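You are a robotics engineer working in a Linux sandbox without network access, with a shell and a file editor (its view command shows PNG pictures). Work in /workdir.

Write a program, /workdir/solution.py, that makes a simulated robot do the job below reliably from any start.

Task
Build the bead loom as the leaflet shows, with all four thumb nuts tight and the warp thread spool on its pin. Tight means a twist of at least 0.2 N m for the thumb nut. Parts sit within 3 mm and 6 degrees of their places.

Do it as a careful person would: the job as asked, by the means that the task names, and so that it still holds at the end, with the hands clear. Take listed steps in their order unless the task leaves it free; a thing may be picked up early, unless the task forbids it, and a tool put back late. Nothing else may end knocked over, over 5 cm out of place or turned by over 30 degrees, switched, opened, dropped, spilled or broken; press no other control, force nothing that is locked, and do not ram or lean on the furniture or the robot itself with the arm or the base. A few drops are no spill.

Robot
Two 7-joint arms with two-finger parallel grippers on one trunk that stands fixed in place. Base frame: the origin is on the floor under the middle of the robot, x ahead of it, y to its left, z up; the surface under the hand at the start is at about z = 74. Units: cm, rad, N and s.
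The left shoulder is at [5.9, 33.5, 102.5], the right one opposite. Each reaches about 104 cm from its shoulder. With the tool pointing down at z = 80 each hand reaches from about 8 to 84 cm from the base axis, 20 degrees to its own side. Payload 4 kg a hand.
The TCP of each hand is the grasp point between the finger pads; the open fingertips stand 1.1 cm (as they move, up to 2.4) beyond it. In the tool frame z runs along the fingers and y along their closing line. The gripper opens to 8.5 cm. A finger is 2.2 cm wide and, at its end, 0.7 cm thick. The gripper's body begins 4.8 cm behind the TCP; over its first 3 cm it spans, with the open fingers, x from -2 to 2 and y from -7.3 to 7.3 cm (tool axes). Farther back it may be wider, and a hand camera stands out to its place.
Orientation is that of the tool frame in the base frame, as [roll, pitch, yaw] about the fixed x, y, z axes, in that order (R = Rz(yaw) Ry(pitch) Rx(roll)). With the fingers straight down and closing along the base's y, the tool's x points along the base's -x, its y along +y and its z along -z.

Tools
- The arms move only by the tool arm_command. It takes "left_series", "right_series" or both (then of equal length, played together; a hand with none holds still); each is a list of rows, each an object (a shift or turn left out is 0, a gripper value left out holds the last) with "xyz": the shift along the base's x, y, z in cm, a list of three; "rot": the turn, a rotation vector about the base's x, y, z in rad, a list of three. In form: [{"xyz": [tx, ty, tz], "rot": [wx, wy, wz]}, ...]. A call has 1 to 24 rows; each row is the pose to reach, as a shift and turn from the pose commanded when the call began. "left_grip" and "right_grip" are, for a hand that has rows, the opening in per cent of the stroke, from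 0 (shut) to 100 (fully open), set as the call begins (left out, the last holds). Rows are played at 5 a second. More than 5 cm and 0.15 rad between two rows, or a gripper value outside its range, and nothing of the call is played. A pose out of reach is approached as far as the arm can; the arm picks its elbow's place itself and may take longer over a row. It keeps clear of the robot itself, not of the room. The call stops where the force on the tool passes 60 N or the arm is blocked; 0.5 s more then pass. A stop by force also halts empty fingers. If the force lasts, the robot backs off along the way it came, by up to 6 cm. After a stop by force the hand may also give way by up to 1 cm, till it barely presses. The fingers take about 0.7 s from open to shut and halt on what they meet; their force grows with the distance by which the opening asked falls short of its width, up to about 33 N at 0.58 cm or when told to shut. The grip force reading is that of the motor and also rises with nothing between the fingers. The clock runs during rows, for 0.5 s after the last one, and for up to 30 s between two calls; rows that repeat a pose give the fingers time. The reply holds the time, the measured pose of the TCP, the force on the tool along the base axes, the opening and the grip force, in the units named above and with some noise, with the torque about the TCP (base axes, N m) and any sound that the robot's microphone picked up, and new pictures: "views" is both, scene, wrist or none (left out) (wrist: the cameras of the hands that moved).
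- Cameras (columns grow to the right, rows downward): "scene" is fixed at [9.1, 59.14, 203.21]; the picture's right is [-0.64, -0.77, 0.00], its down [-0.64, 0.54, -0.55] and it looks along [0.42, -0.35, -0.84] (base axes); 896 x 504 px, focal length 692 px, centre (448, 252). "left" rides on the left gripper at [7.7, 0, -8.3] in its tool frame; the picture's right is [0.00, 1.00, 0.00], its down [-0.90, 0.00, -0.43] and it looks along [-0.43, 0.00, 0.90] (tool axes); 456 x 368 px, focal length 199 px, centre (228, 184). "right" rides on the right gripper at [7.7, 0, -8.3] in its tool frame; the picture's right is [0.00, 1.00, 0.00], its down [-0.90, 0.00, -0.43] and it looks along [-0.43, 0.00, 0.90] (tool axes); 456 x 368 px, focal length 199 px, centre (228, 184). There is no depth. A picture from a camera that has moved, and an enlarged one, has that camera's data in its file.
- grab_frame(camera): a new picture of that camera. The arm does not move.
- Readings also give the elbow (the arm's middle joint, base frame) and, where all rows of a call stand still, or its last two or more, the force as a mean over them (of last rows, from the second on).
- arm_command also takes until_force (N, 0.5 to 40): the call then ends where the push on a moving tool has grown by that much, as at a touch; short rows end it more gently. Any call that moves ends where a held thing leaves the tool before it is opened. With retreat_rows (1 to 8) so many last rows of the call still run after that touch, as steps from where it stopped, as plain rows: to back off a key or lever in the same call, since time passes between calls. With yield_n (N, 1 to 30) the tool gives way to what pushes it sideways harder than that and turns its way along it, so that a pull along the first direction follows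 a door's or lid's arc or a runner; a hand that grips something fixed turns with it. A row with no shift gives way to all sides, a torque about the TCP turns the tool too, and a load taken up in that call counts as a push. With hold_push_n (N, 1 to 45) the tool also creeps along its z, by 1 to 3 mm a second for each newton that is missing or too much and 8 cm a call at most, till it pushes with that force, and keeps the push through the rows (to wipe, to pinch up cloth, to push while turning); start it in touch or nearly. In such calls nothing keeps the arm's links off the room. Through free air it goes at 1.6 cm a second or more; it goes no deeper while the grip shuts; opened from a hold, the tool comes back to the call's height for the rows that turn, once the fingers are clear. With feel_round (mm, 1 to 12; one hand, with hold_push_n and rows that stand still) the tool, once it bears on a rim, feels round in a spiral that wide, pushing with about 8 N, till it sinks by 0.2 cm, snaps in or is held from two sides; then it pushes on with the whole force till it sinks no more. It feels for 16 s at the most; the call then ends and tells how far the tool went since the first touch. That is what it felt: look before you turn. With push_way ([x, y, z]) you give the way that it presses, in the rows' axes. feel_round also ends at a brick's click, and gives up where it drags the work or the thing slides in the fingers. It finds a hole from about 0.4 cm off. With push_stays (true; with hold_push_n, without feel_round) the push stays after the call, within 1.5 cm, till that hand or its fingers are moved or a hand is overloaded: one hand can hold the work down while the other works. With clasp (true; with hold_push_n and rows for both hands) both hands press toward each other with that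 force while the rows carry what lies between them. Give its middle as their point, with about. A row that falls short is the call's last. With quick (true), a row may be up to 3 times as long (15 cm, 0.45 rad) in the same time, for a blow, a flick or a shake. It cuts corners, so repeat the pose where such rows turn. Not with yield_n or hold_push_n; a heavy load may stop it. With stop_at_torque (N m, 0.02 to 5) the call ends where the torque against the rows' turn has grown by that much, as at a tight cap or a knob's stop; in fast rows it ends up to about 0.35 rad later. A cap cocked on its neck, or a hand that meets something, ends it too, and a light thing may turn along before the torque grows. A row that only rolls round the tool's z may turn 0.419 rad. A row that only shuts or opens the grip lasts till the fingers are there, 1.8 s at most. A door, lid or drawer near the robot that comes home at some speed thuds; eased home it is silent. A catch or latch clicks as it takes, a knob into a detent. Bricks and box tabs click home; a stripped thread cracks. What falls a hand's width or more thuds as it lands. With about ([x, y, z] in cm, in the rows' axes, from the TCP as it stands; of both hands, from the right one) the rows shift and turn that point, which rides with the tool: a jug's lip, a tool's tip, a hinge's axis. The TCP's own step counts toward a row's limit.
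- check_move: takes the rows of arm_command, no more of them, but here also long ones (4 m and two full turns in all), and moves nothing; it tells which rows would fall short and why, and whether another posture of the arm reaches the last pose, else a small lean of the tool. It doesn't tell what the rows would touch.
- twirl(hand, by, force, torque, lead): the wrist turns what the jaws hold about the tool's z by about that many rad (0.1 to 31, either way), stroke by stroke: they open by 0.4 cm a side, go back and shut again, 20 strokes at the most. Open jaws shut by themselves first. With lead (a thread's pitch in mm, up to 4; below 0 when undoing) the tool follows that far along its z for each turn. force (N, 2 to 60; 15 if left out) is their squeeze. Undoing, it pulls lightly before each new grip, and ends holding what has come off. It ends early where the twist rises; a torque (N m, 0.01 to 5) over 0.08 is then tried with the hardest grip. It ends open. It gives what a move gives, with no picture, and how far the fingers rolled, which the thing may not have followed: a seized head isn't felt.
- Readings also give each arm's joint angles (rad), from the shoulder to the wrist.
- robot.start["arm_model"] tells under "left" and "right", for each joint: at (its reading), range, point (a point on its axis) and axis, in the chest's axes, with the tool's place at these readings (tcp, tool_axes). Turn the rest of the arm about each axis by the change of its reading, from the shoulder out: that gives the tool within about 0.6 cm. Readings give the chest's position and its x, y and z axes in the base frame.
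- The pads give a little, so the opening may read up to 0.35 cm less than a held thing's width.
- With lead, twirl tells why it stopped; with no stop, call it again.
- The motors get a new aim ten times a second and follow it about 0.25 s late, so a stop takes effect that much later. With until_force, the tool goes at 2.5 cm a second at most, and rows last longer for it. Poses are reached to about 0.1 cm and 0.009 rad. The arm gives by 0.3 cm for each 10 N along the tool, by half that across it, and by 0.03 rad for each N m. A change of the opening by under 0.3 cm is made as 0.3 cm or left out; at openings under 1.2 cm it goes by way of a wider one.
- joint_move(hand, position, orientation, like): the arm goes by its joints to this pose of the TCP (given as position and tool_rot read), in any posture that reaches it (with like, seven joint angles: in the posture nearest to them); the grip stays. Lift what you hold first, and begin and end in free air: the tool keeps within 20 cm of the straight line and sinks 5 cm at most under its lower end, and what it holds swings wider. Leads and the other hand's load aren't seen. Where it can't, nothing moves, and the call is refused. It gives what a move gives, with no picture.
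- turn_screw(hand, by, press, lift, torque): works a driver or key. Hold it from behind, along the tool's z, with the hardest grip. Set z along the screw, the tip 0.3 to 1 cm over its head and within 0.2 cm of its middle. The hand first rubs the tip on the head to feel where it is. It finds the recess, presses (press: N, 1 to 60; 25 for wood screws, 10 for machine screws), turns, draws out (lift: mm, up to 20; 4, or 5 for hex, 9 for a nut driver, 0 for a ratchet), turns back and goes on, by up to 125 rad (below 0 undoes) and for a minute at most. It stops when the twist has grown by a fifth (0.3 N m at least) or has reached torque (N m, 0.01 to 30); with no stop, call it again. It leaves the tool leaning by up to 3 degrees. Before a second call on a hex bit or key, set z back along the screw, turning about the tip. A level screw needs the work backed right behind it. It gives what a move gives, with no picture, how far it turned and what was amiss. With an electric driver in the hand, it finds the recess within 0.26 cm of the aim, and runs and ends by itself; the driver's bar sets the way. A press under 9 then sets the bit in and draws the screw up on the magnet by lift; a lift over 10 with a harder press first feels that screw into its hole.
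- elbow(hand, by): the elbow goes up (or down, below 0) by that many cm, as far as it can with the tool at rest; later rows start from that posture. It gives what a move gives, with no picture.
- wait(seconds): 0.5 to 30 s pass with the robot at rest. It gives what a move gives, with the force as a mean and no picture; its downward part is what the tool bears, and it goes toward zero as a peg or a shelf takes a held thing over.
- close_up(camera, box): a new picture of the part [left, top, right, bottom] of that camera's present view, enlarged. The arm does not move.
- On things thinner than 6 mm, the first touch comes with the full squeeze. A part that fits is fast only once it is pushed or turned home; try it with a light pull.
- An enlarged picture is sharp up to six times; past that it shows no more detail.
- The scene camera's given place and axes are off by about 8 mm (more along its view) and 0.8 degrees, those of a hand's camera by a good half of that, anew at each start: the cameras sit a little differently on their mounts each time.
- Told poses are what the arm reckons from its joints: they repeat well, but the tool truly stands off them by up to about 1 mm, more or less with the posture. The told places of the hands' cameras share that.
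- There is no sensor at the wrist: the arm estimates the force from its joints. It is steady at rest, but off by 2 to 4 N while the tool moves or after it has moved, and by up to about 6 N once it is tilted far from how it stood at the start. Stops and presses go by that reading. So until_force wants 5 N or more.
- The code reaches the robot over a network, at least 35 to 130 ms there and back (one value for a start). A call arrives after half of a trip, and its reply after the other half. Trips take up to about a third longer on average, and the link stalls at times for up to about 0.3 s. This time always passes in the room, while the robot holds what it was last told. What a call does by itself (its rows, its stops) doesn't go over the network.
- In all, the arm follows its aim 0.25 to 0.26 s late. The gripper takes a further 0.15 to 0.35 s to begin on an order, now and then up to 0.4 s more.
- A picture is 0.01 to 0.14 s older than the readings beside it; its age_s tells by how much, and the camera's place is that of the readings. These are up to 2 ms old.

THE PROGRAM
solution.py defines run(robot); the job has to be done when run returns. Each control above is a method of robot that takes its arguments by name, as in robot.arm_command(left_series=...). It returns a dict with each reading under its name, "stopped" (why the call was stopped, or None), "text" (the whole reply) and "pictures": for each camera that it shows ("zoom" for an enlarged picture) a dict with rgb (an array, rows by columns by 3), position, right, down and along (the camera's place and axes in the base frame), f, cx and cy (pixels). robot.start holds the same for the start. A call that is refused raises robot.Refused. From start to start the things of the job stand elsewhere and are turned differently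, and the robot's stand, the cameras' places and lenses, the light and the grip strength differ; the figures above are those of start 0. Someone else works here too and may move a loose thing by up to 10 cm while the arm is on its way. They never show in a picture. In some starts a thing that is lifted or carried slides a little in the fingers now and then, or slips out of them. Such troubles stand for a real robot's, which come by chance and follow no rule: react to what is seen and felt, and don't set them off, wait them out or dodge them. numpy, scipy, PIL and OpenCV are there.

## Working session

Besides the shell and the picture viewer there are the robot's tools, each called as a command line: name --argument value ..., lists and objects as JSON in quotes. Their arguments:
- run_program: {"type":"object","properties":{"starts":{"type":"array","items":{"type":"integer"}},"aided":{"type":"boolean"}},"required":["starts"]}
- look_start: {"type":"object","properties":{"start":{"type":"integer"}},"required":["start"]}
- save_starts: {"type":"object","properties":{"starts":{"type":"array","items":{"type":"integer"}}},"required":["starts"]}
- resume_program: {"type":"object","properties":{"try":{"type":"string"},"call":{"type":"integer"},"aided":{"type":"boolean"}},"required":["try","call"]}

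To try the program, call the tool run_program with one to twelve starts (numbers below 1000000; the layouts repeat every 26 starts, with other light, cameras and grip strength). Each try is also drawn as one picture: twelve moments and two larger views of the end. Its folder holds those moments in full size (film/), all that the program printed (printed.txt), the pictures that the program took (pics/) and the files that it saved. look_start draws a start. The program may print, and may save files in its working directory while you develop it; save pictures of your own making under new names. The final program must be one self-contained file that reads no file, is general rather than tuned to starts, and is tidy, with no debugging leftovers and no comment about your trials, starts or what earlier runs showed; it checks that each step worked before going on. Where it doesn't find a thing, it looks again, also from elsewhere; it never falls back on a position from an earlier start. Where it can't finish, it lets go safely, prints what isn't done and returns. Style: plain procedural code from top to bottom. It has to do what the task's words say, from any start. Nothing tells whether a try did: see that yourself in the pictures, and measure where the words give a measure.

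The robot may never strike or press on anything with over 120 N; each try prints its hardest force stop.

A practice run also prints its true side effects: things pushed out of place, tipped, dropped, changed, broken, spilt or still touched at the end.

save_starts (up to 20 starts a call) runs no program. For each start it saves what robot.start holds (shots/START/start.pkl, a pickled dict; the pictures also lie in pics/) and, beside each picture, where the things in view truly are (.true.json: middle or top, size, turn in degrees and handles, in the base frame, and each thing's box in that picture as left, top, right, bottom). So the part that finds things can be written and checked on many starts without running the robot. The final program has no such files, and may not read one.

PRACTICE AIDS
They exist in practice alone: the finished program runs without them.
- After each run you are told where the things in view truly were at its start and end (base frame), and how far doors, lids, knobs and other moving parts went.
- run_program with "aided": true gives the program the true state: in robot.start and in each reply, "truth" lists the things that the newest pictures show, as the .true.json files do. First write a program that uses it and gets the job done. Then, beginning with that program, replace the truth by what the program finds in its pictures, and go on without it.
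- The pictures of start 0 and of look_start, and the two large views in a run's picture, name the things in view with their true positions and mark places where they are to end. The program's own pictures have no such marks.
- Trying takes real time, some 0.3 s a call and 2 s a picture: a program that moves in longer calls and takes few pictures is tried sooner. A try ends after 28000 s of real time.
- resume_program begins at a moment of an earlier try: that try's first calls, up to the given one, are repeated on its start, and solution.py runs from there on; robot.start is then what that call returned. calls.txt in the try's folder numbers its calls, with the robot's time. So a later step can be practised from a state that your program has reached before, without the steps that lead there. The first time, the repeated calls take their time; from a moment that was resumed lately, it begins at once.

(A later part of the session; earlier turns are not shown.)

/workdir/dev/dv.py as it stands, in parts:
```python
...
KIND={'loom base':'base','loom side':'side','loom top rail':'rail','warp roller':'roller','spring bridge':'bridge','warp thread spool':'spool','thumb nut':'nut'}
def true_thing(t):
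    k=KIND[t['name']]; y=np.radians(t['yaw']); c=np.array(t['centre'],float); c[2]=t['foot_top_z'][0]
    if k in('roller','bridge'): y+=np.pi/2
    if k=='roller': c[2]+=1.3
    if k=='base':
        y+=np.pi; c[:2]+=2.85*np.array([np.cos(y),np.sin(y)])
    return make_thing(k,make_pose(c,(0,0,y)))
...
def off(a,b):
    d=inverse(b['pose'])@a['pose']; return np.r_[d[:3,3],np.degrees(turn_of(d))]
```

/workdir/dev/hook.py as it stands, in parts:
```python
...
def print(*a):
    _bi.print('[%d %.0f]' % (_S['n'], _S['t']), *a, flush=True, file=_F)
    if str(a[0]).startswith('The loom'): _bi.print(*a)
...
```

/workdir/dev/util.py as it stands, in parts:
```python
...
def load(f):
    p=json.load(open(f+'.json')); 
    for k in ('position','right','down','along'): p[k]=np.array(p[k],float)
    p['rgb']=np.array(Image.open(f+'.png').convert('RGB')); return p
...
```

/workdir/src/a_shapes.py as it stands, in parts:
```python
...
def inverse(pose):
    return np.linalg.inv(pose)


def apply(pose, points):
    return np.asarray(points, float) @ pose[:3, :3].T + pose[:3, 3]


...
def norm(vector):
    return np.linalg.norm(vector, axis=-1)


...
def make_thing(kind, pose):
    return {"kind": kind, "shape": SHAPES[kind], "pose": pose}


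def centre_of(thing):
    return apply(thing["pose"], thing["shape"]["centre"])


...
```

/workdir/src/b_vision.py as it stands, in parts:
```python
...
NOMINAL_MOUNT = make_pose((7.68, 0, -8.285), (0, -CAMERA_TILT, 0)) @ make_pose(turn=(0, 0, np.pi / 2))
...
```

```bash
cd /workdir; ls runs/010_start3; wc runs/010_start3/printed.txt; cat runs/010_start3/printed.txt | cut -c1-260 | head -330
```

```text
calls.txt
film
film.png
looks.pkl
pics
printed.txt
solution.py
 1048 11975 71388 runs/010_start3/printed.txt
[26 58] leaflet 0.84
[26 58]    found side [65.404 37.916 76.   ] 0.95
[26 58]    found side [51.095 47.006 75.95 ] 0.93
[26 58]    found rail [51.193 26.968 74.599] 0.99
[26 58]    found rail [54.702 32.756 74.584] 0.99
[26 58]    found roller [ 57.742 -37.412  75.267] 0.98
[26 58]    found roller [ 74.619 -31.727  75.257] 0.96
[26 58]    found bridge [ 42.228 -13.205  75.679] 0.91
[26 58]    found bridge [ 40.876 -24.284  75.688] 0.84
[26 58]    found spool [ 63.309 -24.989  76.499] 0.48
[26 58]    found nut [45.843 12.658 74.796] 0.88
[26 58]    found nut [ 48.572 -19.875  74.796] 0.85
[26 58]    found nut [66.773  2.127 74.8  ] 0.85
[26 58]    found nut [69.579  9.27  74.802] 0.80
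[35 105] mount left [-0.366  0.233  1.055] [-0.001 -0.007 -0.004]
[45 131] mount right [-0.31   0.207 -0.531] [-0.004  0.011 -0.004]
[45 131] fit side left cost 0.00 [65.197 37.999 75.998] -> [60.75   5.193] 3.4000000000000004 2.6
[50 145]    seen side 0.99 [65.361 37.915 75.998] [ 0.164 -0.084 -0.   ]
[55 154]    grip left side 1.6 [-0.01  -0.019  0.066] [-0.002 -0.002 -0.002]
[56 156]    detour [-4.  0.  0.]
[60 162]    held 0.85 [-0.014 -0.007] -0.003 [0.071 0.061 0.009] w 1.6
[62 165]    held 0.90 [-0.023 -0.019] -0.003 [0.069 0.059 0.009] w 1.6
[62 165]    loom False score 0.98 [-0.041 -0.102] -0.0008 [0.019 0.013]
[64 167]    held 0.90 [-0.02  -0.014] -0.003 [0.069 0.059 0.009] w 1.6
[64 167]    loom False score 0.97 [-0.     0.012] 0.0005 [0.019 0.011]
[66 169]    miss [-0.071  0.01 ] [-0.001  0.002 -0.001]
[68 175]    pushed 6 left 0.19 of 6.00 [ 0.014 -0.013]
[72 180]    loom False score 0.76 [0.04  0.009] 0.0018 [0.055 0.011]
[72 180]    seated 0.97 [0.147 0.068 0.366] [-0.    -0.007 -0.001]
[77 189]    loom False score 0.85 [ 0.011 -0.02 ] -0.0003 [0.019 0.007]
[77 189]    seated 0.98 [0.128 0.1   0.378] [ 0.009 -0.01  -0.001]
[77 189]    NOT SEATED
[77 189] fit side left cost 0.00 [51.059 47.018 75.925] -> [51.849  5.471] 3.4000000000000004 2.6
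[80 194]    seen side 0.95 [51.044 46.994 75.931] [-0.015 -0.025  0.006]
[85 204]    grip left side 1.6 [0.051 0.023 0.019] [-0.001  0.004  0.003]
[88 210]    held 0.69 [-0.001  0.052] -0.001 [0.05  0.045 0.008] w 1.6
[90 212]    held 0.73 [-0.007  0.045] -0.000 [0.051 0.047 0.008] w 1.6
[90 212]    loom False score 0.95 [-0.074  0.026] 0.0039 [0.021 0.111]
[92 214]    held 0.73 [-0.01   0.044] 0.001 [0.052 0.047 0.008] w 1.6
[92 214]    loom False score 0.48 [-0.008 -0.02 ] -0.0002 [0.02  0.104]
[94 217]    miss [-0.026  0.006] [0.002 0.    0.001]
[96 223]    pushed 6 left 0.11 of 6.00 [ 0.046 -0.027]
[100 228]    loom False score 0.50 [0.091 0.003] -0.0054 [0.066 0.014]
[100 228]    seated 0.98 [0.251 0.032 0.343] [-0.008 -0.011  0.002]
[105 237]    loom False score 0.66 [-0.035 -0.034] 0.0013 [0.024 0.009]
[105 237]    seated 0.96 [0.261 0.171 0.63 ] [ 0.038 -0.008  0.   ]
[105 237]    NOT SEATED
[105 237] fit roller right cost 0.90 [ 74.65  -31.71   75.238] -> [56.756 17.792] 4.2 3.4
[109 247]    seen roller 0.97 [ 74.666 -31.719  75.234] [ 0.017 -0.009 -0.004]
[114 256]    grip right roller 2.39 [ 0.001 -0.008 -0.079] [ 0.001  0.    -0.001]
[117 262]    held 0.87 [-0.066 -0.001] -0.048 [0.03  0.066 0.032] w 2.39
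[117 262]    SLID
[119 264]    held 0.86 [ 0.01  -0.018] 0.009 [0.03  0.065 0.031] w 2.39
[119 264]    loom False score 0.91 [-0.025  0.137] -0.0004 [0.025 0.012]
[119 264]    notches [array([12.521, -4.56 ]), array([12.484,  4.501])]
[121 266]    held 0.87 [ 0.014 -0.014] 0.011 [0.03  0.067 0.032] w 2.39
[121 266]    loom False score 0.92 [ 0.008 -0.003] -0.0002 [0.019 0.009]
[121 266]    notches [array([12.536, -4.582]), array([12.465,  4.499])]
[123 269]    miss [0.529 0.003] [ 0.004 -0.002  0.001]
[124 272]    pushed 6 left 0.17 of 1.78 [ 0.033 -0.005]
[128 277]    loom False score 0.87 [0.015 0.004] -0.0000 [0.022 0.015]
[128 277]    seated 0.92 [ 0.052 -0.076  0.018] [-0.001 -0.015 -0.005]
[128 277] fit roller right cost 0.00 [ 57.754 -37.412  75.269] -> [55.868 -7.185] 4.2 3.4
[131 282]    seen roller 0.96 [ 57.712 -37.379  75.264] [-0.042  0.034 -0.005]
[136 292]    grip right roller 2.37 [ 0.037 -0.054 -0.002] [-0.005  0.004 -0.003]
[139 297]    held 0.93 [-0.049 -0.008] 0.015 [0.027 0.067 0.012] w 2.37
[141 300]    held 0.93 [-0.03   0.028] 0.010 [0.025 0.065 0.012] w 2.37
[141 300]    loom False score 0.96 [-0.012  0.027] -0.0002 [0.019 0.013]
[141 300]    notches [array([-12.451,  -4.471]), array([-12.522,   4.495])]
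[143 302]    held 0.95 [0.003 0.071] -0.004 [0.03  0.065 0.012] w 2.37
[143 302]    loom False score 0.95 [-0.031  0.008] -0.0001 [0.016 0.01 ]
[143 302]    notches [array([-12.428,  -4.483]), array([-12.509,   4.538])]
[145 304]    miss [-0.005 -0.04 ] [-0.002  0.002 -0.005]
[146 307]    pushed 6 left 0.16 of 1.78 [ 0.025 -0.04 ]
[150 312]    loom False score 0.91 [0.017 0.007] 0.0017 [0.022 0.015]
[150 312]    seated 0.92 [-0.091  0.015  0.161] [-0.001 -0.016 -0.003]
[150 312] fit bridge left cost 0.00 [ 42.124 -13.127  75.675] -> [56.468 14.461] 3.2 2.4
[154 322]    seen bridge 0.98 [ 42.249 -13.144  75.675] [ 0.125 -0.018  0.001]
[159 332]    grip left bridge 1.4 [-0.039  0.021  0.04 ] [ 0.001 -0.001  0.002]
[162 337]    held 0.74 [-0.08  -0.049] 0.026 [0.051 0.105 0.03 ] w 1.4
[164 339]    held 0.68 [-0.084 -0.055] 0.031 [0.057 0.131 0.038] w 1.4
[164 339]    loom False score 0.94 [ 0.005 -0.16 ] 0.0003 [0.02  0.011]
[164 339]    notches [array([ 9.253, -4.619]), array([9.192, 4.417])]
[166 341]    held 0.79 [-0.056 -0.005] 0.000 [0.08  0.143 0.059] w 1.4
[166 341]    loom False score 0.47 [0.005 0.012] 0.0005 [0.017 0.009]
[166 341]    notches [array([ 9.242, -4.623]), array([9.201, 4.41 ])]
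[168 344]    miss [-0.003  0.053] [ 0.002  0.003 -0.002]
[169 346]    pushed 6 left 0.03 of 1.25 [0.03  0.009]
[173 351]    loom False score 0.94 [0.006 0.016] -0.0006 [0.026 0.012]
[173 351]    seated 0.87 [0.137 0.042 0.03 ] [-0.009  0.001  0.008]
[173 351] fit bridge right cost 0.00 [ 40.966 -24.379  75.686] -> [56.062 -3.913] 3.2 2.4
[177 358]    gone nut [ 48.6  -19.88  74.78] 0.08333333333333333 0.08628472161786559
[177 358]    seen bridge 0.67 [ 40.901 -24.268  75.685] [-0.065  0.11  -0.001]
[182 367]    grip right bridge 1.4 [0.041 0.035 0.01 ] [-0.001 -0.003 -0.   ]
[185 372]    held 0.58 [-0.024 -0.004] 0.024 [0.078 0.193 0.038] w 1.4
[187 375]    held 0.55 [-0.036 -0.063] 0.035 [0.081 0.183 0.042] w 1.4
[187 375]    loom False score 0.93 [-0.045  0.141] -0.0013 [0.022 0.011]
[187 375]    notches [array([-9.142, -4.499]), array([-9.143,  4.529])]
[189 377]    held 0.47 [ 0.006 -0.026] 0.035 [0.081 0.179 0.041] w 1.4
[189 377]    loom False score 0.94 [-0.039  0.002] -0.0003 [0.019 0.009]
[189 377]    notches [array([-9.12 , -4.511]), array([-9.1  ,  4.543])]
[191 380]    miss [-0.005 -0.022] [ 0.001 -0.002  0.001]
[192 382]    pushed 6 left 0.17 of 1.25 [-0.046  0.004]
[196 387]    loom False score 0.93 [ 0.004 -0.028] 0.0005 [0.028 0.012]
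[196 387]    seated 0.81 [-0.293  0.084  0.013] [-0.007 -0.01  -0.007]
[201 397]    loom False score 0.94 [ 0.062 -0.033] -0.0005 [0.017 0.01 ]
[201 397]    seated 0.85 [-0.024 -0.02   0.266] [-0.013 -0.007 -0.007]
[201 397] fit rail left cost 0.00 [50.996 27.029 74.541] -> [60.737  5.106] 3.4000000000000004 2.6
[205 404]    seen rail 0.99 [51.189 26.938 74.535] [ 0.193 -0.09  -0.006]
[210 413]    grip left rail 1.6 [-0.04   0.066  0.003] [ 0.003 -0.001  0.007]
[213 419]    held 0.97 [-0.06   0.042] -0.002 [0.055 0.075 0.011] w 1.6
[215 421]    held 0.95 [-0.037  0.064] -0.006 [0.057 0.075 0.01 ] w 1.6
[215 421]    loom False score 0.93 [ 0.053 -0.071] 0.0018 [0.018 0.018]
[217 423]    held 0.95 [-0.034  0.076] -0.005 [0.053 0.073 0.01 ] w 1.6
[217 423]    loom False score 0.46 [0.003 0.006] 0.0003 [0.018 0.014]
[219 426]    miss [-0.013  0.019] [-0.003 -0.003 -0.004]
[220 428]    pushed 6 left 0.95 of 2.00 [0.062 0.053]
[221 430]    pushed 10 left -0.04 of 2.00 [0.04  0.021]
[225 435]    loom False score 0.93 [ 0.    -0.013] 0.0004 [2.    0.014]
[225 435]    seated 0.98 [0.065 0.011 0.191] [-0.001 -0.016 -0.001]
[225 435] fit rail left cost 0.00 [54.659 32.746 74.537] -> [51.831  5.413] 3.4000000000000004 2.6
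[228 440]    seen rail 0.99 [54.661 32.738 74.535] [ 0.002 -0.007 -0.002]
[233 450]    grip left rail 1.6 [-0.029 -0.032  0.023] [0.004 0.001 0.003]
[236 455]    held 0.96 [-0.067  0.009] 0.000 [0.057 0.076 0.01 ] w 1.6
[238 458]    held 0.95 [-0.041  0.037] -0.002 [0.055 0.074 0.01 ] w 1.6
[238 458]    loom False score 0.93 [-0.033 -0.029] 0.0010 [0.021 0.105]
[240 460]    held 0.96 [0.14  0.336] -0.040 [0.055 0.071 0.01 ] w 1.6
[240 460]    SLID
[240 460]    loom False score 0.48 [-0.01   0.004] 0.0007 [0.021 0.105]
[242 462]    miss [-0.076  0.025] [-0.002 -0.     0.003]
[243 464]    pushed 6 left 1.24 of 2.00 [0.019 0.012]
[244 466]    pushed 10 left 1.24 of 2.00 [ 0.018 -0.008]
[245 467]    pushed 14 left 1.25 of 2.00 [ 0.027 -0.038]
[247 469]    held 0.98 [-0.113 -0.188] -0.077 [0.054 0.063 0.005] w 1.6
[247 469]    SLID
[247 469]    loom False score 0.48 [-0.006 -0.017] 0.0001 [0.021 0.104]
[249 472]    miss [-0.335 -0.013] [ 0.002 -0.001 -0.003]
[250 474]    pushed 6 left 1.00 of 2.00 [-0.162 -0.024]
[251 476]    pushed 10 left 1.00 of 2.00 [-0.122 -0.025]
[252 477]    pushed 14 left 1.00 of 2.00 [-0.122 -0.025]
[254 480]    held 0.98 [-0.023 -0.016] -0.079 [0.066 0.061 0.004] w 1.6
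[254 480]    SLID
[254 480]    loom False score 0.46 [-0.005 -0.012] -0.0000 [0.021 0.105]
[256 482]    miss [-0.516  0.009] [-0.     0.005  0.002]
[257 484]    pushed 6 left 2.07 of 2.00 [-0.458 -0.06 ]
[259 486]    held 0.98 [0.016 0.01 ] -0.012 [0.065 0.061 0.005] w 1.6
[259 486]    loom False score 0.47 [-0.005 -0.004] 0.0002 [0.021 0.106]
[261 488]    miss [-0.554  0.005] [-0.004 -0.001  0.002]
[262 490]    pushed 6 left 1.00 of 2.00 [-0.184 -0.015]
[263 491]    pushed 10 left 1.00 of 2.00 [-0.174 -0.006]
[264 493]    pushed 14 left 1.00 of 2.00 [-0.164 -0.006]
[266 495]    held 0.97 [0.052 0.016] -0.085 [0.069 0.056 0.004] w 1.6
[266 495]    SLID
[266 495]    loom False score 0.48 [-0.006 -0.003] 0.0003 [0.02  0.104]
[268 497]    miss [-0.69   0.019] [-0.    -0.004 -0.001]
[269 498]    pushed 6 left 2.15 of 2.00 [-0.605  0.019]
[271 500]    held 0.98 [-0.005 -0.001] -0.002 [0.07  0.057 0.004] w 1.6
[271 500]    loom False score 0.48 [-0.005 -0.006] 0.0002 [0.02  0.104]
[273 502]    miss [-0.726  0.029] [ 0.001  0.003 -0.002]
[274 505]    pushed 6 left 0.16 of 2.00 [-0.07  -0.115]
[278 511]    loom False score 0.70 [0.    0.018] -0.0083 [2.    0.016]
[278 511]    seated 0.95 [ 0.11  -0.034  0.116] [-0.001 -0.024  0.011]
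[278 511] fit nut left cost 0.00 [45.69  12.697 74.784] -> [60.995  9.475] 3.65 3.55
[281 515]    seen nut 0.83 [45.782 12.644 74.783] [ 0.092 -0.054 -0.   ]
[286 525]    grip left nut 2.6 [ 0.018 -0.005  0.039] [-0.002 -0.005  0.002]
[289 530]    held 0.88 [0.136 0.127] -0.043 [0.164 0.142 0.075] w 2.6
[291 532]    held 0.75 [ 0.005 -0.115] -0.055 [0.303 0.439 0.085] w 2.6
[291 532]    loom False score 0.95 [-0.11   0.022] -0.0024 [0.032 0.014]
[293 534]    held 0.68 [ 0.002 -0.096] -0.079 [0.3   0.412 0.083] w 2.6
[293 534]    loom False score 0.93 [0.029 0.002] 0.0016 [0.029 0.011]
[295 536]    miss [-0.018  0.014] [ 0.002 -0.002 -0.001]
[296 538]    pushed 6 left 0.72 of 0.80 [-0.058 -0.091]
[297 561]    SOUND ['heard: thud']
[297 561]    twirl [61.17  9.27 84.22] the grip shut on nothing ['fingers rolled: 3.491', 'strokes: 2'] [0.11, 0.16, 0.01] [0.4, -0.9, 0.9] 0.01
[301 566]    loom False score 0.74 [ 0.007 -0.069] 0.0068 [2.    0.016]
[301 566]    seated 0.00 [0. 0. 0.] [ 0. -0. -0.]
[306 575]    loom False score 0.62 [ 0.034 -0.006] 0.0020 [0.025 0.012]
[306 575]    seated 0.00 [-0.05   0.015 -0.011] [-0.    -0.001 -0.   ]
[306 575]    NOT SEATED
[306 575] fit nut left cost 0.00 [69.532  9.299 74.775] -> [60.799  0.539] 4.35 3.55
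[309 581]    seen nut 0.87 [69.608  9.296 74.775] [ 0.076 -0.003 -0.   ]
[314 591]    grip left nut 2.56 [ 0.034 -0.012  0.01 ] [ 0.002 -0.002 -0.003]
[317 595]    held 0.72 [-0.001  0.039] -0.014 [0.222 0.2   0.112] w 2.56
[319 599]    held 0.67 [-0.01  -0.122] -0.058 [0.308 0.445 0.084] w 2.56
[319 599]    loom False score 0.92 [-0.028 -0.023] -0.0014 [0.02  0.014]
[321 601]    held 0.79 [0.109 0.13 ] -0.063 [0.2   0.219 0.079] w 2.56
[321 601]    loom False score 0.89 [ 0.003 -0.009] -0.0008 [0.017 0.012]
[323 603]    miss [-0.02   0.032] [-0.001  0.001 -0.001]
[324 605]    pushed 6 left 0.49 of 0.80 [-0.055 -0.025]
[325 668]    twirl [60.8   0.46 84.04] None ['fingers rolled: 15.708', 'strokes: 6'] [-0.08, 0.14, 0.06] [0.8, -0.1, -1.6] -2.83
[326 741]    twirl [60.82  0.5  83.88] None ['fingers rolled: 15.708', 'strokes: 6'] [0.0, 0.09, 0.03] [-0.2, 0.5, 0.3] -2.84
[327 790]    twirl [60.83  0.47 83.72] the twist at the wrist rose to the torque asked for ['fingers rolled: 6.51', 'strokes: 5'] [0.07, -0.01, 0.07] [-0.2, -0.4, 0.6] -0.41
[331 794]    loom False score 0.93 [-0.086  0.033] -0.0007 [0.026 0.018]
[331 794]    seated 0.86 [-0.056  0.259  0.008] [-0.004 -0.002 -0.   ]
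[331 794] fit nut left cost 0.00 [66.777  2.128 74.773] -> [52.026  9.599] 4.35 3.55
[334 798]    seen nut 0.78 [66.79   2.155 74.772] [ 0.014  0.026 -0.   ]
[339 807]    grip left nut 2.56 [0.03  0.046 0.008] [-0.001 -0.004  0.002]
[342 811]    held 0.93 [0.094 0.093] -0.041 [0.172 0.146 0.072] w 2.56
[344 813]    held 0.93 [-0.03  -0.044] -0.050 [0.163 0.139 0.069] w 2.56
[344 813]    loom False score 0.92 [-0.046 -0.045] 0.0018 [0.035 0.016]
[346 815]    held 0.91 [-0.003 -0.011] -0.056 [0.169 0.144 0.07 ] w 2.56
[346 815]    loom False score 0.46 [-0.002  0.   ] -0.0001 [0.035 0.016]
[348 817]    miss [ 0.001 -0.022] [ 0.001 -0.002 -0.002]
[349 819]    pushed 6 left 0.49 of 0.80 [-0.065 -0.056]
[350 842]    twirl [52.19  9.52 84.28] the grip shut on nothing ['fingers rolled: 3.491', 'strokes: 2'] [-0.08, 0.0, 0.01] [-0.2, -0.1, -0.3] -0.31
[354 847]    loom False score 0.00 [0. 0.] -0.0000 [2. 2.]
[354 847]    seated 0.00 [0. 0. 0.] [-0. -0. -0.]
[359 858]    loom False score 0.45 [-0.039  0.054] -0.0046 [0.024 0.013]
[359 858]    seated 0.00 [-0.055 -0.014 -0.007] [ 0. -0. -0.]
[359 858]    NOT SEATED
[367 875]    loom False score 0.93 [0.083 0.133] -0.0001 [0.016 0.018]
[367 875]    found nut [ 48.611 -19.866  74.801] 0.74
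[367 875] fit nut right cost 0.00 [ 48.611 -19.866  74.801] -> [51.632  0.638] 4.35 3.55
[370 881]    seen nut 0.89 [ 48.571 -19.864  74.801] [-0.04   0.001 -0.   ]
[375 891]    grip right nut 2.56 [0.016 0.011 0.026] [-0.002 -0.002  0.001]
[378 896]    held 0.64 [-0.055 -0.116] -0.006 [0.254 0.253 0.122] w 2.56
[380 898]    held 0.90 [-0.026 -0.127] -0.070 [0.193 0.171 0.078] w 2.56
[380 898]    loom False score 0.89 [-0.18   0.027] -0.0000 [0.024 0.015]
[382 900]    held 0.93 [ 0.044 -0.044] -0.061 [0.191 0.17  0.079] w 2.56
[382 900]    loom False score 0.92 [-0.007  0.002] -0.0002 [0.024 0.015]
[384 902]    miss [-0.013 -0.043] [-0.004  0.    -0.   ]
[385 904]    pushed 6 left 0.60 of 0.80 [-0.    -0.083]
[386 968]    twirl [51.61  0.53 84.1 ] None ['fingers rolled: 16.057', 'strokes: 6'] [0.08, 0.12, 0.05] [0.0, 0.2, 1.0] -2.98
[387 1027]    twirl [51.61  0.57 83.91] None ['fingers rolled: 12.566', 'strokes: 5'] [-0.08, 0.14, 0.14] [2.0, 1.0, 0.2] -2.98
[388 1080]    twirl [51.59  0.56 83.72] the twist at the wrist rose to the torque asked for ['fingers rolled: 8.762', 'strokes: 5'] [-0.11, 0.32, 0.09] [2.3, 0.5, -0.2] -1.98
[392 1085]    loom False score 0.83 [-0.067 -0.014] -0.0016 [0.038 0.018]
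[392 1085]    seated 0.70 [0.012 0.121 0.045] [-0.003 -0.001  0.   ]
[392 1085] fit spool right cost 0.00 [ 63.27  -24.978  76.507] -> [ 55.649 -13.161] 4.95 4.15
[395 1090]    seen spool 0.78 [ 63.239 -25.006  76.509] [-0.031 -0.028  0.002]
[400 1100]    grip right spool 3.21 [-0.04   0.012  0.003] [ 0.002 -0.    -0.   ]
[403 1104]    held 0.77 [ 0.026 -0.059] -0.036 [0.075 0.167 0.02 ] w 3.21
[405 1106]    held 0.88 [ 0.03  -0.006] -0.029 [0.059 0.108 0.017] w 3.21
[405 1106]    loom False score 0.92 [0.131 0.047] 0.0014 [0.023 0.015]
[407 1108]    held 0.84 [ 0.038 -0.004] -0.031 [0.063 0.11  0.018] w 3.21
[407 1108]    loom False score 0.91 [-0.004  0.006] 0.0012 [0.019 0.014]
[409 1110]    miss [ 0.03 -0.07] [-0.003  0.     0.001]
[410 1115]    pushed 6 left 0.26 of 4.20 [0.048 0.026]
[411 1116]    pushed 10 left 0.26 of 4.20 [0.053 0.017]
[412 1118]    pushed 14 left 0.26 of 4.20 [0.058 0.008]
[414 1120]    held 0.88 [ 0.037 -0.002] -0.029 [0.06  0.111 0.018] w 3.21
[414 1120]    loom False score 0.92 [-0.012  0.   ] -0.0004 [0.019 0.014]
[416 1122]    miss [ 0.068 -0.094] [0.005 0.    0.001]
[417 1127]    pushed 6 left 0.29 of 4.20 [0.056 0.022]
[418 1128]    pushed 10 left 0.28 of 4.20 [0.07  0.018]
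[419 1130]    pushed 14 left 0.27 of 4.20 [ 0.084 -0.008]
[421 1132]    held 0.88 [ 0.033 -0.001] -0.028 [0.059 0.11  0.018] w 3.21
[421 1132]    loom False score 0.91 [-0.     0.002] 0.0000 [0.018 0.014]
[423 1134]    miss [ 0.021 -0.083] [-0.007 -0.002 -0.004]
[424 1138]    pushed 6 left 0.31 of 4.20 [-0.025 -0.004]
[425 1140]    pushed 10 left 0.31 of 4.20 [-0.03   0.004]
[426 1141]    pushed 14 left 0.30 of 4.20 [-0.024 -0.026]
[428 1143]    held 0.87 [0.037 0.006] -0.027 [0.06  0.109 0.017] w 3.21
[428 1143]    loom False score 0.92 [-0.001  0.001] -0.0000 [0.018 0.015]
[430 1146]    miss [ 0.047 -0.112] [0.006 0.001 0.006]
[431 1150]    pushed 6 left 0.31 of 4.20 [ 0.06  -0.032]
[432 1151]    pushed 10 left 0.30 of 4.20 [ 0.056 -0.046]
[433 1153]    pushed 14 left 0.30 of 4.20 [ 0.051 -0.037]
[435 1155]    held 0.85 [ 0.024 -0.012] -0.027 [0.062 0.109 0.018] w 3.21
[435 1155]    loom False score 0.91 [0.002 0.002] -0.0004 [0.018 0.015]
[437 1157]    miss [ 0.029 -0.099] [-0.001  0.003 -0.002]
[438 1162]    pushed 6 left 0.30 of 4.20 [0.02  0.028]
[439 1163]    pushed 10 left 0.29 of 4.20 [0.029 0.011]
[440 1164]    pushed 14 left 0.29 of 4.20 [0.038 0.015]
[442 1167]    held 0.88 [0.034 0.001] -0.027 [0.059 0.108 0.017] w 3.21
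[442 1167]    loom False score 0.92 [-0.003 -0.005] 0.0000 [0.018 0.014]
[444 1169]    miss [ 0.024 -0.093] [ 0.002 -0.006  0.002]
[445 1173]    pushed 6 left 0.31 of 4.20 [ 0.024 -0.107]
[446 1175]    pushed 10 left 0.31 of 4.20 [ 0.019 -0.098]
[447 1176]    pushed 14 left 0.31 of 4.20 [ 0.019 -0.098]
[449 1178]    held 0.84 [ 0.03  -0.007] -0.028 [0.06  0.109 0.017] w 3.21
[449 1178]    loom False score 0.92 [-0.001  0.004] -0.0000 [0.018 0.014]
[451 1181]    miss [ 0.026 -0.125] [-0.003  0.003  0.   ]
[452 1183]    pushed 6 left 3.30 of 4.20 [-0.072 -0.074]
[453 1184]    pushed 10 left 3.30 of 4.20 [-0.063 -0.069]
[454 1188]    pushed 14 left 0.31 of 4.20 [-0.145 -0.048]
[456 1190]    held 0.84 [ 0.029 -0.006] -0.027 [0.06  0.112 0.018] w 3.21
[456 1190]    loom False score 0.92 [ 0.007 -0.012] 0.0007 [0.018 0.015]
[458 1192]    miss [ 0.072 -0.038] [-0.002 -0.003  0.003]
[459 1196]    pushed 6 left 0.31 of 4.20 [ 0.205 -0.06 ]
[460 1198]    pushed 10 left 0.32 of 4.20 [ 0.187 -0.07 ]
[461 1199]    short right [ 55.386 -13.303  79.171] [ 0.194 -0.089 -0.796] [-0.003  0.006 -0.01 ] [0.304, 0.796, -0.108, 1.518, 0.077, 0.822, 0.072]
[462 1200]    short right [ 55.386 -13.303  79.171] [ 0.234 -0.079 -0.766] [-0.001  0.009  0.006] [0.304, 0.796, -0.105, 1.518, 0.073, 0.82, 0.061]
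[462 1200]    pushed 14 left 0.27 of 4.20 [ 0.231 -0.067]
[462 1200] Trying again: the spool doesn't go in.
[463 1202]    short right [ 55.56  -13.14   88.557] [-0.473  0.202  1.566] [ 0.006 -0.01   0.002] [0.286, 0.691, -0.12, 1.459, 0.058, 0.995, 0.075]
[466 1206]    held 0.85 [-0.043 -0.02 ] -0.014 [0.058 0.12  0.019] w 3.21
[470 1214] fit spool right cost 0.00 [ 55.  -21.   76.5] -> [ 55.662 -13.05 ] 4.95 4.15
[473 1217]    seen spool 0.72 [ 55.01  -20.987  76.5  ] [0.01  0.013 0.   ]
[478 1227]    grip right spool 3.16 [ 0.027 -0.021 -0.005] [-0.006  0.    -0.006]
[481 1231]    held 0.83 [-0.085 -0.348] -0.059 [0.083 0.174 0.022] w 3.16
[481 1231]    SLID
[483 1233]    held 0.84 [0.129 0.333] 0.029 [0.063 0.11  0.017] w 3.16
[483 1233]    SLID
[483 1233]    loom False score 0.93 [-0.06   0.119] -0.0144 [0.024 0.015]
[485 1235]    held 0.88 [0.008 0.005] -0.000 [0.061 0.11  0.017] w 3.16
[485 1235]    loom False score 0.92 [-0.028  0.02 ] 0.0016 [0.018 0.015]
[487 1237]    miss [-0.09  -0.086] [ 0.001 -0.003 -0.002]
[488 1242]    pushed 6 left 0.39 of 4.20 [-0.027  0.037]
[489 1243]    pushed 10 left 0.38 of 4.20 [-0.013  0.033]
[490 1244]    pushed 14 left 0.38 of 4.20 [-0.004  0.015]
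[492 1246]    held 0.85 [0.011 0.008] -0.000 [0.061 0.11  0.018] w 3.16
[492 1246]    loom False score 0.93 [-0.009  0.002] 0.0000 [0.018 0.014]
[494 1249]    miss [-0.128 -0.122] [-0.001  0.002 -0.001]
[495 1253]    pushed 6 left 0.37 of 4.20 [-0.    -0.013]
[496 1254]    pushed 10 left 0.37 of 4.20 [ 0.009 -0.008]
[497 1256]    pushed 14 left 0.36 of 4.20 [ 0.041 -0.048]
[499 1258]    held 0.88 [0.006 0.011] 0.001 [0.06  0.11  0.018] w 3.16
[499 1258]    loom False score 0.93 [0.008 0.003] 0.0001 [0.018 0.014]
[501 1260]    miss [-0.189 -0.083] [-0.006 -0.001  0.001]
[502 1264]    pushed 6 left 0.39 of 4.20 [-0.09  -0.071]
[503 1265]    pushed 10 left 0.39 of 4.20 [-0.09  -0.071]
[504 1267]    pushed 14 left 0.38 of 4.20 [-0.081 -0.066]
[506 1269]    held 0.87 [-0.     0.004] 0.000 [0.062 0.111 0.018] w 3.16
[506 1269]    loom False score 0.93 [-0.005  0.001] 0.0003 [0.018 0.014]
[508 1271]    miss [-0.126 -0.104] [0.002 0.001 0.001]
[509 1275]    pushed 6 left 0.38 of 4.20 [0.083 0.009]
[510 1277]    pushed 10 left 0.38 of 4.20 [0.083 0.009]
[511 1278]    pushed 14 left 0.38 of 4.20 [0.083 0.009]
[513 1280]    held 0.88 [0.007 0.01 ] -0.000 [0.063 0.113 0.018] w 3.12
[513 1280]    loom False score 0.93 [-0.001  0.004] 0.0001 [0.018 0.014]
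[515 1283]    miss [-0.084 -0.106] [ 0.002 -0.004  0.002]
[516 1287]    pushed 6 left 0.38 of 4.20 [-0.003  0.038]
[517 1288]    pushed 10 left 0.37 of 4.20 [-0.007  0.024]
[518 1290]    pushed 14 left 0.37 of 4.20 [-0.012  0.033]
[520 1292]    held 0.88 [0.003 0.001] -0.002 [0.063 0.113 0.018] w 3.12
[520 1292]    loom False score 0.93 [-0.012 -0.006] -0.0001 [0.019 0.014]
[522 1294]    miss [-0.143 -0.124] [-0.001  0.     0.001]
[523 1298]    pushed 6 left 0.37 of 4.20 [-0.005 -0.113]
[524 1300]    pushed 10 left 0.37 of 4.20 [-0.01  -0.104]
[525 1301]    pushed 14 left 0.36 of 4.20 [-0.005 -0.113]
```

```bash
cd /workdir; cat > /tmp/q.py <<'E'
exec(open('dev/dv.py').read())
L,g=pickle.load(open('runs/010_start3/looks.pkl','rb'))
for l in L:
    if l['n'] in (291,293,301,319,321,331,344,346,354,380,382,392):
        T=[t for t in l['truth'] if t['name'] in KIND]
        b=[true_thing(t) for t in T if t['name']=='loom base']
        est=l['things'][0][1]
        print(l['n'],l['hand'],'base err',off({'pose':est},b[0]) if b else None)
        for t in T:
            if t['name']=='thumb nut' and t['centre'][2]>78:
                print('    nut',t['centre'],apply(inverse(b[0]['pose']),t['centre']) if b else None, {k:v for k,v in t.items() if k not in('centre','name','box')})
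        if l['held']:
            v=dict(l['pic']); cam=np.eye(4); cam[:3,:3]=np.stack([v['right'],v['down'],v['along']],1); cam[:3,3]=v['position']
            tool=cam@inverse(NOMINAL_MOUNT); print('    est nut',apply(tool@l['held'][1],(0,0,.8)), apply(inverse(est)@tool@l['held'][1],(0,0,.8)))
E
python3 /tmp/q.py; sed -n 290,300p runs/010_start3/calls.txt | cut -c1-250; cat dev/e6.py | head -60
```

```text
291 left base err [-0.079 -0.066 -0.077 -0.083 -1.135  0.083]
    nut [61.0, 9.5, 85.3] [ 4.313 -4.553 11.3  ] {'size': [2.6, 2.6, 1.6], 'yaw': 114.0, 'tilt': 2, 'foot_top_z': [84.4, 86.1]}
    est nut [61.026  9.497 85.215] [ 4.607 -4.536 11.197]
293 left base err [-0.19  -0.044 -0.034 -0.02  -0.912 -0.053]
    nut [61.0, 9.4, 84.1] [ 4.213 -4.556 10.1  ] {'size': [2.6, 2.6, 1.6], 'yaw': 114.0, 'tilt': 1, 'foot_top_z': [83.3, 85.0]}
    est nut [61.012  9.366 84.075] [ 4.535 -4.525 10.036]
301 left base err [-0.064  0.013 -0.033  0.029 -0.8   -0.959]
319 left base err [-0.026 -0.063  0.018  0.039 -0.58  -0.456]
    nut [60.7, 0.6, 85.2] [-4.573 -4.431 11.2  ] {'size': [2.6, 2.6, 1.6], 'yaw': 42.0, 'tilt': 1, 'foot_top_z': [84.4, 86.1]}
    est nut [60.77   0.558 85.205] [-4.439 -4.467 11.236]
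321 left base err [-0.054 -0.085  0.049 -0.013 -0.706 -0.534]
    nut [60.8, 0.6, 84.1] [-4.571 -4.531 10.1  ] {'size': [2.6, 2.6, 1.6], 'yaw': 42.0, 'tilt': 1, 'foot_top_z': [83.3, 84.9]}
    est nut [60.84   0.586 84.059] [-4.364 -4.529 10.064]
331 left base err [-0.053  0.006  0.084  0.001 -0.873 -0.58 ]
    nut [60.8, 0.5, 81.8] [-4.673 -4.432  7.8  ] {'size': [2.6, 2.6, 1.6], 'yaw': 23.0, 'tilt': 0, 'foot_top_z': [81.0, 82.6]}
344 left base err [-0.138  0.04   0.055 -0.06  -1.13  -0.619]
    nut [60.8, 0.5, 81.8] [-4.673 -4.432  7.8  ] {'size': [2.6, 2.6, 1.6], 'yaw': 23.0, 'tilt': 0, 'foot_top_z': [81.0, 82.6]}
    nut [52.0, 9.6, 85.2] [ 4.272  4.525 11.2  ] {'size': [2.6, 2.6, 1.6], 'yaw': -49.0, 'tilt': 1, 'foot_top_z': [84.4, 86.1]}
    est nut [52.062  9.57  85.213] [ 4.552  4.459 11.075]
346 left base err [-0.184 -0.004  0.06  -0.05  -1.166 -0.513]
    nut [60.8, 0.5, 81.8] [-4.673 -4.432  7.8  ] {'size': [2.6, 2.6, 1.6], 'yaw': 23.0, 'tilt': 0, 'foot_top_z': [81.0, 82.6]}
    nut [52.0, 9.5, 84.3] [ 4.172  4.523 10.3  ] {'size': [2.6, 2.6, 1.6], 'yaw': -49.0, 'tilt': 1, 'foot_top_z': [83.4, 85.1]}
    est nut [52.071  9.55  84.242] [ 4.574  4.489 10.095]
354 left base err [ 0.02  -0.15   0.066 -0.032 -1.194  0.483]
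    nut [60.6, 0.4, 81.8] [-4.495 -4.46   7.8  ] {'size': [2.6, 2.6, 1.6], 'yaw': 23.0, 'tilt': 0, 'foot_top_z': [81.0, 82.6]}
380 right base err [ 0.061  0.036  0.125  0.072 -0.949  0.211]
    nut [60.6, 0.4, 81.8] [-4.495 -4.46   7.8  ] {'size': [2.6, 2.6, 1.6], 'yaw': 23.0, 'tilt': 0, 'foot_top_z': [81.0, 82.6]}
    nut [51.6, 0.6, 85.2] [-4.61   4.541 11.2  ] {'size': [2.6, 2.6, 1.6], 'yaw': -121.0, 'tilt': 1, 'foot_top_z': [84.4, 86.0]}
    est nut [51.569  0.555 85.211] [-4.516  4.566 11.157]
382 right base err [-0.118  0.063  0.099  0.097 -1.042  0.209]
    nut [60.6, 0.4, 81.8] [-4.495 -4.46   7.8  ] {'size': [2.6, 2.6, 1.6], 'yaw': 23.0, 'tilt': 0, 'foot_top_z': [81.0, 82.6]}
    nut [51.6, 0.5, 84.1] [-4.71   4.538 10.1  ] {'size': [2.6, 2.6, 1.6], 'yaw': -121.0, 'tilt': 1, 'foot_top_z': [83.3, 84.9]}
    est nut [51.537  0.403 84.133] [-4.491  4.569 10.109]
392 right base err [-0.125  0.065  0.106  0.109 -1.06   0.196]
    nut [60.6, 0.3, 81.8] [-4.595 -4.464  7.8  ] {'size': [2.6, 2.6, 1.6], 'yaw': 23.0, 'tilt': 0, 'foot_top_z': [81.0, 82.6]}
    nut [51.6, 0.6, 81.8] [-4.61   4.541  7.8  ] {'size': [2.6, 2.6, 1.6], 'yaw': -139.0, 'tilt': 0, 'foot_top_z': [81.0, 82.6]}
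290 531.2 s arm_command
291 532.0 s arm_command
292 533.1 s arm_command
293 533.9 s arm_command
294 535.0 s arm_command
295 536.4 s arm_command
296 537.8 s arm_command
297 561.1 s twirl
298 562.3 s arm_command
299 563.3 s arm_command
300 564.8 s arm_command
import numpy as np, pickle, time
from scipy.spatial.transform import Rotation as Rot
ST={}; LOG=[]
SH={'left':np.array([6,33,102.5]),'right':np.array([6,-33,102.5])}
def upd(r):
    for k,v in r.items():
        if k.startswith(('left_','right_')): ST[k]=v
    return r
def pose(h):
    return np.array(ST[h+'_position'],float), Rot.from_euler('xyz',ST[h+'_tool_rot']).as_matrix()
def att(psi,lean=(0,0,0)):
    c,s=np.cos(psi),np.sin(psi)
    return Rot.from_rotvec(lean).as_matrix()@np.array([[c,s,0],[s,-c,0],[0,0,-1.]])
def tilted(psi,t): return att(psi,t*np.array([np.sin(psi),-np.cos(psi),0]))
def split(R,near):
    a=np.cross([0,0,-1],R[:,2]); n=np.linalg.norm(a)
    lean=a/n*np.arctan2(n,-R[2,2]) if n>1e-9 else np.zeros(3)
    x=Rot.from_rotvec(-lean).apply(R[:,0]); psi=np.arctan2(x[1],x[0])
    return near+(psi-near+np.pi)%(2*np.pi)-np.pi,lean
def head(h,p,R):
    d=p-31*R[:,2]-SH[h]; return np.arctan2(d[1],d[0])
def move(robot,h,p,R,grip=None):
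    p=np.array(p,float)
    while True:
        p0,R0=pose(h); q7=ST[h+'_joint angles'][6]*(1 if h=='right' else -1)
        a0,l0=split(R0,head(h,p0,R0)+q7); a1,l1=split(R,head(h,p,R))
        n=max(1,int(np.ceil(max(np.linalg.norm(p-p0)/4,(abs(a1-a0)+np.linalg.norm(l1-l0))/0.14))))
        m=min(n,21)
        rows=[{'xyz':list((p-p0)*k/n),'rot':list(Rot.from_matrix(att(a0+(a1-a0)*k/n,l0+(l1-l0)*k/n)@R0.T).as_rotvec())} for k in range(1,m+1)]
        a={h+'_series':rows}
        if grip is not None: a[h+'_grip']=grip
        r=upd(robot.arm_command(**a))
        if m==n or r['stopped']: break
    p1,R1=pose(h); e=np.linalg.norm(p1-p); er=Rot.from_matrix(R1@R.T).magnitude()
    if e>.25 or er>.02 or r['stopped']: print('move',h,np.round(p,1),'err %.2f %.3f'%(e,er),'reach %.1f'%np.linalg.norm(p-31*R[:,2]-SH[h]),r[h+'_joint angles'],r['stopped'])
def keep(h,pic,tag,r):
    LOG.append(dict(pic,hand=h,tag=tag,tool=pose(h),width=ST[h+'_width'],truth=r.get('truth')))
def snap(robot,h,tag):
    r=robot.grab_frame(camera=h); keep(h,r['pictures'][h],tag,r)

def zoomat(robot,h,box,tag):
    r=robot.close_up(camera=h,box=box); keep(h,r['pictures']['zoom'],tag,r)
def fitlean(h,p,psi,lim=72):
    hd=np.arctan2(*(np.array(p)-SH[h])[1::-1]); lean=0
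    while lean<.9 and np.linalg.norm(p-31*att(psi,lean*np.array([np.sin(hd),-np.cos(hd),0]))[:,2]-SH[h])>lim: lean+=.03
    return att(psi,lean*np.array([np.sin(hd),-np.cos(hd),0]))
def run(robot):
    upd(robot.start); T=list(robot.start['truth'])
    for h in SH: keep(h,robot.start['pictures'][h],'survey',robot.start)
    for h,s in (('left',1),('right',-1)):
        upd(robot.joint_move(hand=h,position=[50,s*38,105],orientation=[np.pi,0,0],like=[-.2,.4,-.2,1.4,.1,1.35,0]))
    for h,s in (('left',1),('right',-1)):
        snap(robot,h,'survey')
        move(robot,h,[62,s*40,107],tilted(0,.4)); snap(robot,h,'survey')
        move(robot,h,[56,s*8,107],tilted(-s*.3,.4)); snap(robot,h,'survey')
        move(robot,h,[44,s*8,104],tilted(-s*.3,-.1)); snap(robot,h,'survey')
        move(robot,h,[48,s*25,104],tilted(s*1.3,.2)); snap(robot,h,'survey')
        move(robot,h,[50,s*42,104],tilted(0,0))
    for p in LOG: T+=p['truth'] or []
    b=np.array([t for t in T if t['name']=='loom base'][0]['centre'])
```

```bash
cd /workdir; cat > /tmp/q.py <<'E'
exec(open('dev/dv.py').read())
for s in (3,2,9,19):
  L,g=pickle.load(open('runs/010_start%d/looks.pkl'%s,'rb'))
  print('start',s); last=None; c=0
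  for l in L:
    if l['held']:
        k=l['held'][0]
        c=c+1 if k==last else 0; last=k
        if c>9: continue
        v=dict(l['pic']); cam=np.eye(4); cam[:3,:3]=np.stack([v['right'],v['down'],v['along']],1); cam[:3,3]=v['position']
        tool=cam@inverse(NOMINAL_MOUNT); est=make_thing(k,tool@l['held'][1])
        T=[t for t in l['truth'] if KIND.get(t['name'])==k]
        if not T: continue
        t=min(T,key=lambda t:norm(np.array(t['centre'])-centre_of(est)))
        print(l['n'],k,'d',est['pose'][:3,:3].T@(np.array(t['centre'])-centre_of(est)),'tilt',t['tilt'],'est tilt %.1f'%np.degrees(np.arccos(est['pose'][2,2])),t['foot_top_z'])
E
python3 /tmp/q.py | head -150
```

```text
start 3
60 side d [-0.019 -0.078 -0.031] tilt 0 est tilt nan [88.4, 92.5]
62 side d [-0.017 -0.075 -0.023] tilt 0 est tilt nan [84.4, 88.5]
64 side d [-0.083 -0.016  0.041] tilt 0 est tilt nan [83.0, 87.1]
88 side d [-0.049 -0.079  0.105] tilt 0 est tilt nan [88.5, 92.5]
90 side d [-0.044 -0.077  0.102] tilt 0 est tilt 0.4 [84.4, 88.5]
92 side d [-0.036 -0.077  0.043] tilt 0 est tilt nan [83.2, 87.2]
117 roller d [-0.041  0.092  0.032] tilt 0 est tilt 0.8 [88.4, 91.0]
119 roller d [0.072 0.04  0.076] tilt 0 est tilt 2.7 [84.4, 87.0]
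121 roller d [0.077 0.012 0.042] tilt 3 est tilt nan [81.0, 84.3]
139 roller d [0.002 0.087 0.003] tilt 0 est tilt 0.8 [88.4, 91.1]
141 roller d [-0.02   0.025  0.011] tilt 0 est tilt 0.4 [84.4, 87.1]
143 roller d [-0.002  0.023 -0.003] tilt 0 est tilt 0.5 [81.2, 83.8]
162 bridge d [-0.129  0.003  0.108] tilt 0 est tilt 0.1 [88.4, 92.0]
164 bridge d [-0.157  0.049  0.086] tilt 0 est tilt nan [84.4, 88.0]
166 bridge d [-0.07  0.03  0.09] tilt 0 est tilt nan [81.3, 84.9]
185 bridge d [0.046 0.086 0.094] tilt 0 est tilt 0.2 [88.4, 92.0]
187 bridge d [0.076 0.052 0.124] tilt 0 est tilt 0.6 [84.4, 87.9]
189 bridge d [0.113 0.032 0.092] tilt 1 est tilt 1.0 [81.1, 84.7]
213 rail d [-0.092 -0.102  0.085] tilt 0 est tilt 0.2 [88.5, 89.9]
215 rail d [-0.049 -0.068  0.109] tilt 0 est tilt 0.5 [84.5, 85.9]
217 rail d [-0.059 -0.058  0.059] tilt 0 est tilt 0.5 [83.2, 84.6]
236 rail d [-0.026 -0.033  0.13 ] tilt 1 est tilt 0.7 [88.4, 89.9]
238 rail d [-0.115 -0.062  0.049] tilt 1 est tilt 0.7 [84.5, 86.0]
240 rail d [-0.018 -0.023  0.071] tilt 1 est tilt 0.5 [83.1, 84.7]
247 rail d [-0.161 -0.044 -0.177] tilt 3 est tilt 0.8 [82.1, 85.1]
254 rail d [-0.106 -0.02   0.096] tilt 4 est tilt 1.1 [82.5, 85.5]
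259 rail d [-0.008 -0.058  0.069] tilt 0 est tilt 0.9 [83.2, 84.6]
266 rail d [ 0.017 -0.08   0.125] tilt 4 est tilt 1.0 [82.3, 85.4]
289 nut d [-0.029  0.03   0.07 ] tilt 2 est tilt 1.2 [88.4, 90.1]
291 nut d [-0.026 -0.003  0.085] tilt 2 est tilt 1.4 [84.4, 86.1]
293 nut d [-0.022  0.029  0.024] tilt 1 est tilt 1.0 [83.3, 85.0]
317 nut d [-0.105  0.004  0.075] tilt 1 est tilt 0.9 [88.4, 90.1]
319 nut d [-0.082 -0.001 -0.005] tilt 1 est tilt 0.6 [84.4, 86.1]
321 nut d [-0.042 -0.008  0.041] tilt 1 est tilt 0.8 [83.3, 84.9]
342 nut d [-0.032 -0.075 -0.006] tilt 1 est tilt 1.1 [88.4, 90.1]
344 nut d [-0.069 -0.007 -0.013] tilt 1 est tilt 1.0 [84.4, 86.1]
346 nut d [-0.035 -0.078  0.059] tilt 1 est tilt 1.3 [83.4, 85.1]
378 nut d [ 0.103 -0.004 -0.002] tilt 1 est tilt 1.2 [88.4, 90.0]
403 spool d [0.046 0.045 0.034] tilt 1 est tilt 1.2 [88.4, 93.7]
405 spool d [0.067 0.067 0.025] tilt 1 est tilt 1.0 [84.4, 89.7]
407 spool d [0.013 0.053 0.056] tilt 1 est tilt 1.0 [81.3, 86.6]
414 spool d [ 0.075 -0.     0.076] tilt 1 est tilt 1.0 [81.2, 86.4]
421 spool d [ 0.1   -0.002  0.103] tilt 1 est tilt 0.7 [81.2, 86.4]
428 spool d [ 0.105 -0.003  0.1  ] tilt 1 est tilt 1.6 [81.1, 86.4]
435 spool d [ 0.075 -0.034  0.126] tilt 1 est tilt 1.3 [81.1, 86.4]
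442 spool d [ 0.07  -0.     0.085] tilt 1 est tilt 1.0 [81.2, 86.4]
449 spool d [ 0.07  -0.007  0.12 ] tilt 1 est tilt 1.2 [81.1, 86.4]
456 spool d [0.05  0.003 0.089] tilt 1 est tilt 1.0 [81.1, 86.4]
start 2
72 side d [-0.076 -0.01  -0.076] tilt 1 est tilt nan [88.4, 92.5]
74 side d [-0.096 -0.008 -0.016] tilt 1 est tilt 0.1 [84.3, 88.4]
76 side d [-0.074  0.039 -0.023] tilt 1 est tilt 0.4 [83.0, 87.1]
86 side d [-0.021  0.051 -0.049] tilt 0 est tilt nan [83.1, 87.1]
110 side d [-0.067  0.046  0.052] tilt 0 est tilt 0.5 [88.4, 92.4]
112 side d [-0.072  0.002  0.037] tilt 0 est tilt nan [84.4, 88.4]
114 side d [-0.123  0.074  0.047] tilt 0 est tilt nan [83.2, 87.2]
139 roller d [0.087 0.02  0.05 ] tilt 0 est tilt 0.7 [88.4, 91.0]
141 roller d [ 0.1   -0.029  0.104] tilt 0 est tilt nan [84.4, 87.0]
143 roller d [-0.017  0.048  0.057] tilt 3 est tilt 0.6 [81.0, 84.3]
162 roller d [-0.099  0.037  0.01 ] tilt 0 est tilt 0.8 [88.4, 91.1]
164 roller d [-0.088 -0.052  0.   ] tilt 0 est tilt 0.7 [84.4, 87.1]
166 roller d [-0.146 -0.035 -0.1  ] tilt 2 est tilt nan [80.8, 84.0]
189 bridge d [0.074 0.014 0.086] tilt 0 est tilt 0.6 [88.3, 91.8]
191 bridge d [-0.003 -0.02  -0.197] tilt 0 est tilt 3.4 [84.3, 87.8]
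193 bridge d [-0.019 -0.008 -0.027] tilt 0 est tilt 0.6 [81.3, 84.8]
213 bridge d [-0.088  0.005  0.005] tilt 0 est tilt nan [88.4, 91.9]
215 bridge d [-0.972  0.01  -0.706] tilt 0 est tilt 3.5 [84.4, 87.9]
217 bridge d [-0.652  0.031 -0.345] tilt 3 est tilt 0.2 [80.5, 84.6]
222 bridge d [-0.209  0.021 -0.684] tilt 3 est tilt 0.9 [80.2, 84.3]
231 bridge d [-0.076  0.016 -0.313] tilt 0 est tilt 0.7 [80.9, 84.4]
253 rail d [-0.047 -0.003  0.053] tilt 1 est tilt 1.1 [88.4, 90.2]
255 rail d [-0.054 -0.023  0.023] tilt 1 est tilt 1.0 [84.3, 86.1]
257 rail d [-0.025  0.009  0.032] tilt 1 est tilt 1.1 [83.1, 84.9]
264 rail d [0.001 0.056 0.098] tilt 4 est tilt 0.5 [82.5, 85.5]
271 rail d [-0.131  0.038 -0.049] tilt 3 est tilt 0.8 [82.5, 85.3]
278 rail d [-0.078  0.001  0.037] tilt 4 est tilt 1.0 [82.5, 85.5]
283 rail d [-0.076  0.053  0.009] tilt 0 est tilt 0.7 [83.4, 84.7]
290 rail d [-0.092  0.023 -0.   ] tilt 4 est tilt 0.8 [82.5, 85.4]
295 rail d [-0.073  0.012  0.07 ] tilt 2 est tilt 0.6 [82.9, 85.3]
300 rail d [-0.02  -0.009  0.037] tilt 1 est tilt nan [83.2, 84.8]
start 9
58 side d [ 0.052 -0.008 -0.02 ] tilt 0 est tilt nan [88.4, 92.4]
60 side d [ 0.041  0.012 -0.001] tilt 0 est tilt 0.6 [84.4, 88.4]
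62 side d [0.07  0.022 0.051] tilt 0 est tilt 0.2 [83.1, 87.2]
start 19
67 side d [-0.058  0.056 -0.136] tilt 0 est tilt 0.6 [88.3, 92.3]
69 side d [-0.02   0.114 -0.148] tilt 0 est tilt nan [84.3, 88.3]
71 side d [-0.012  0.03  -0.135] tilt 0 est tilt nan [83.0, 87.0]
79 side d [-0.04   0.06  -0.108] tilt 0 est tilt 0.3 [83.0, 87.0]
89 side d [ 0.013  0.084 -0.091] tilt 1 est tilt 0.8 [82.8, 87.1]
94 side d [-0.014  0.026 -0.135] tilt 0 est tilt 0.2 [83.0, 87.0]
102 side d [-0.016  0.02  -0.144] tilt 0 est tilt 0.4 [82.9, 87.0]
107 side d [-0.03   0.002 -0.148] tilt 0 est tilt 0.6 [83.0, 87.1]
117 side d [ 0.035  0.063 -0.084] tilt 1 est tilt 0.1 [83.0, 87.2]
122 side d [ 0.009  0.107 -0.115] tilt 1 est tilt 0.6 [83.0, 87.0]/tmp/q.py:15: RuntimeWarning: invalid value encountered in arccos
  print(l['n'],k,'d',est['pose'][:3,:3].T@(np.array(t['centre'])-centre_of(est)),'tilt',t['tilt'],'est tilt %.1f'%np.degrees(np.arccos(est['pose'][2,2])),t['foot_top_z'])
```

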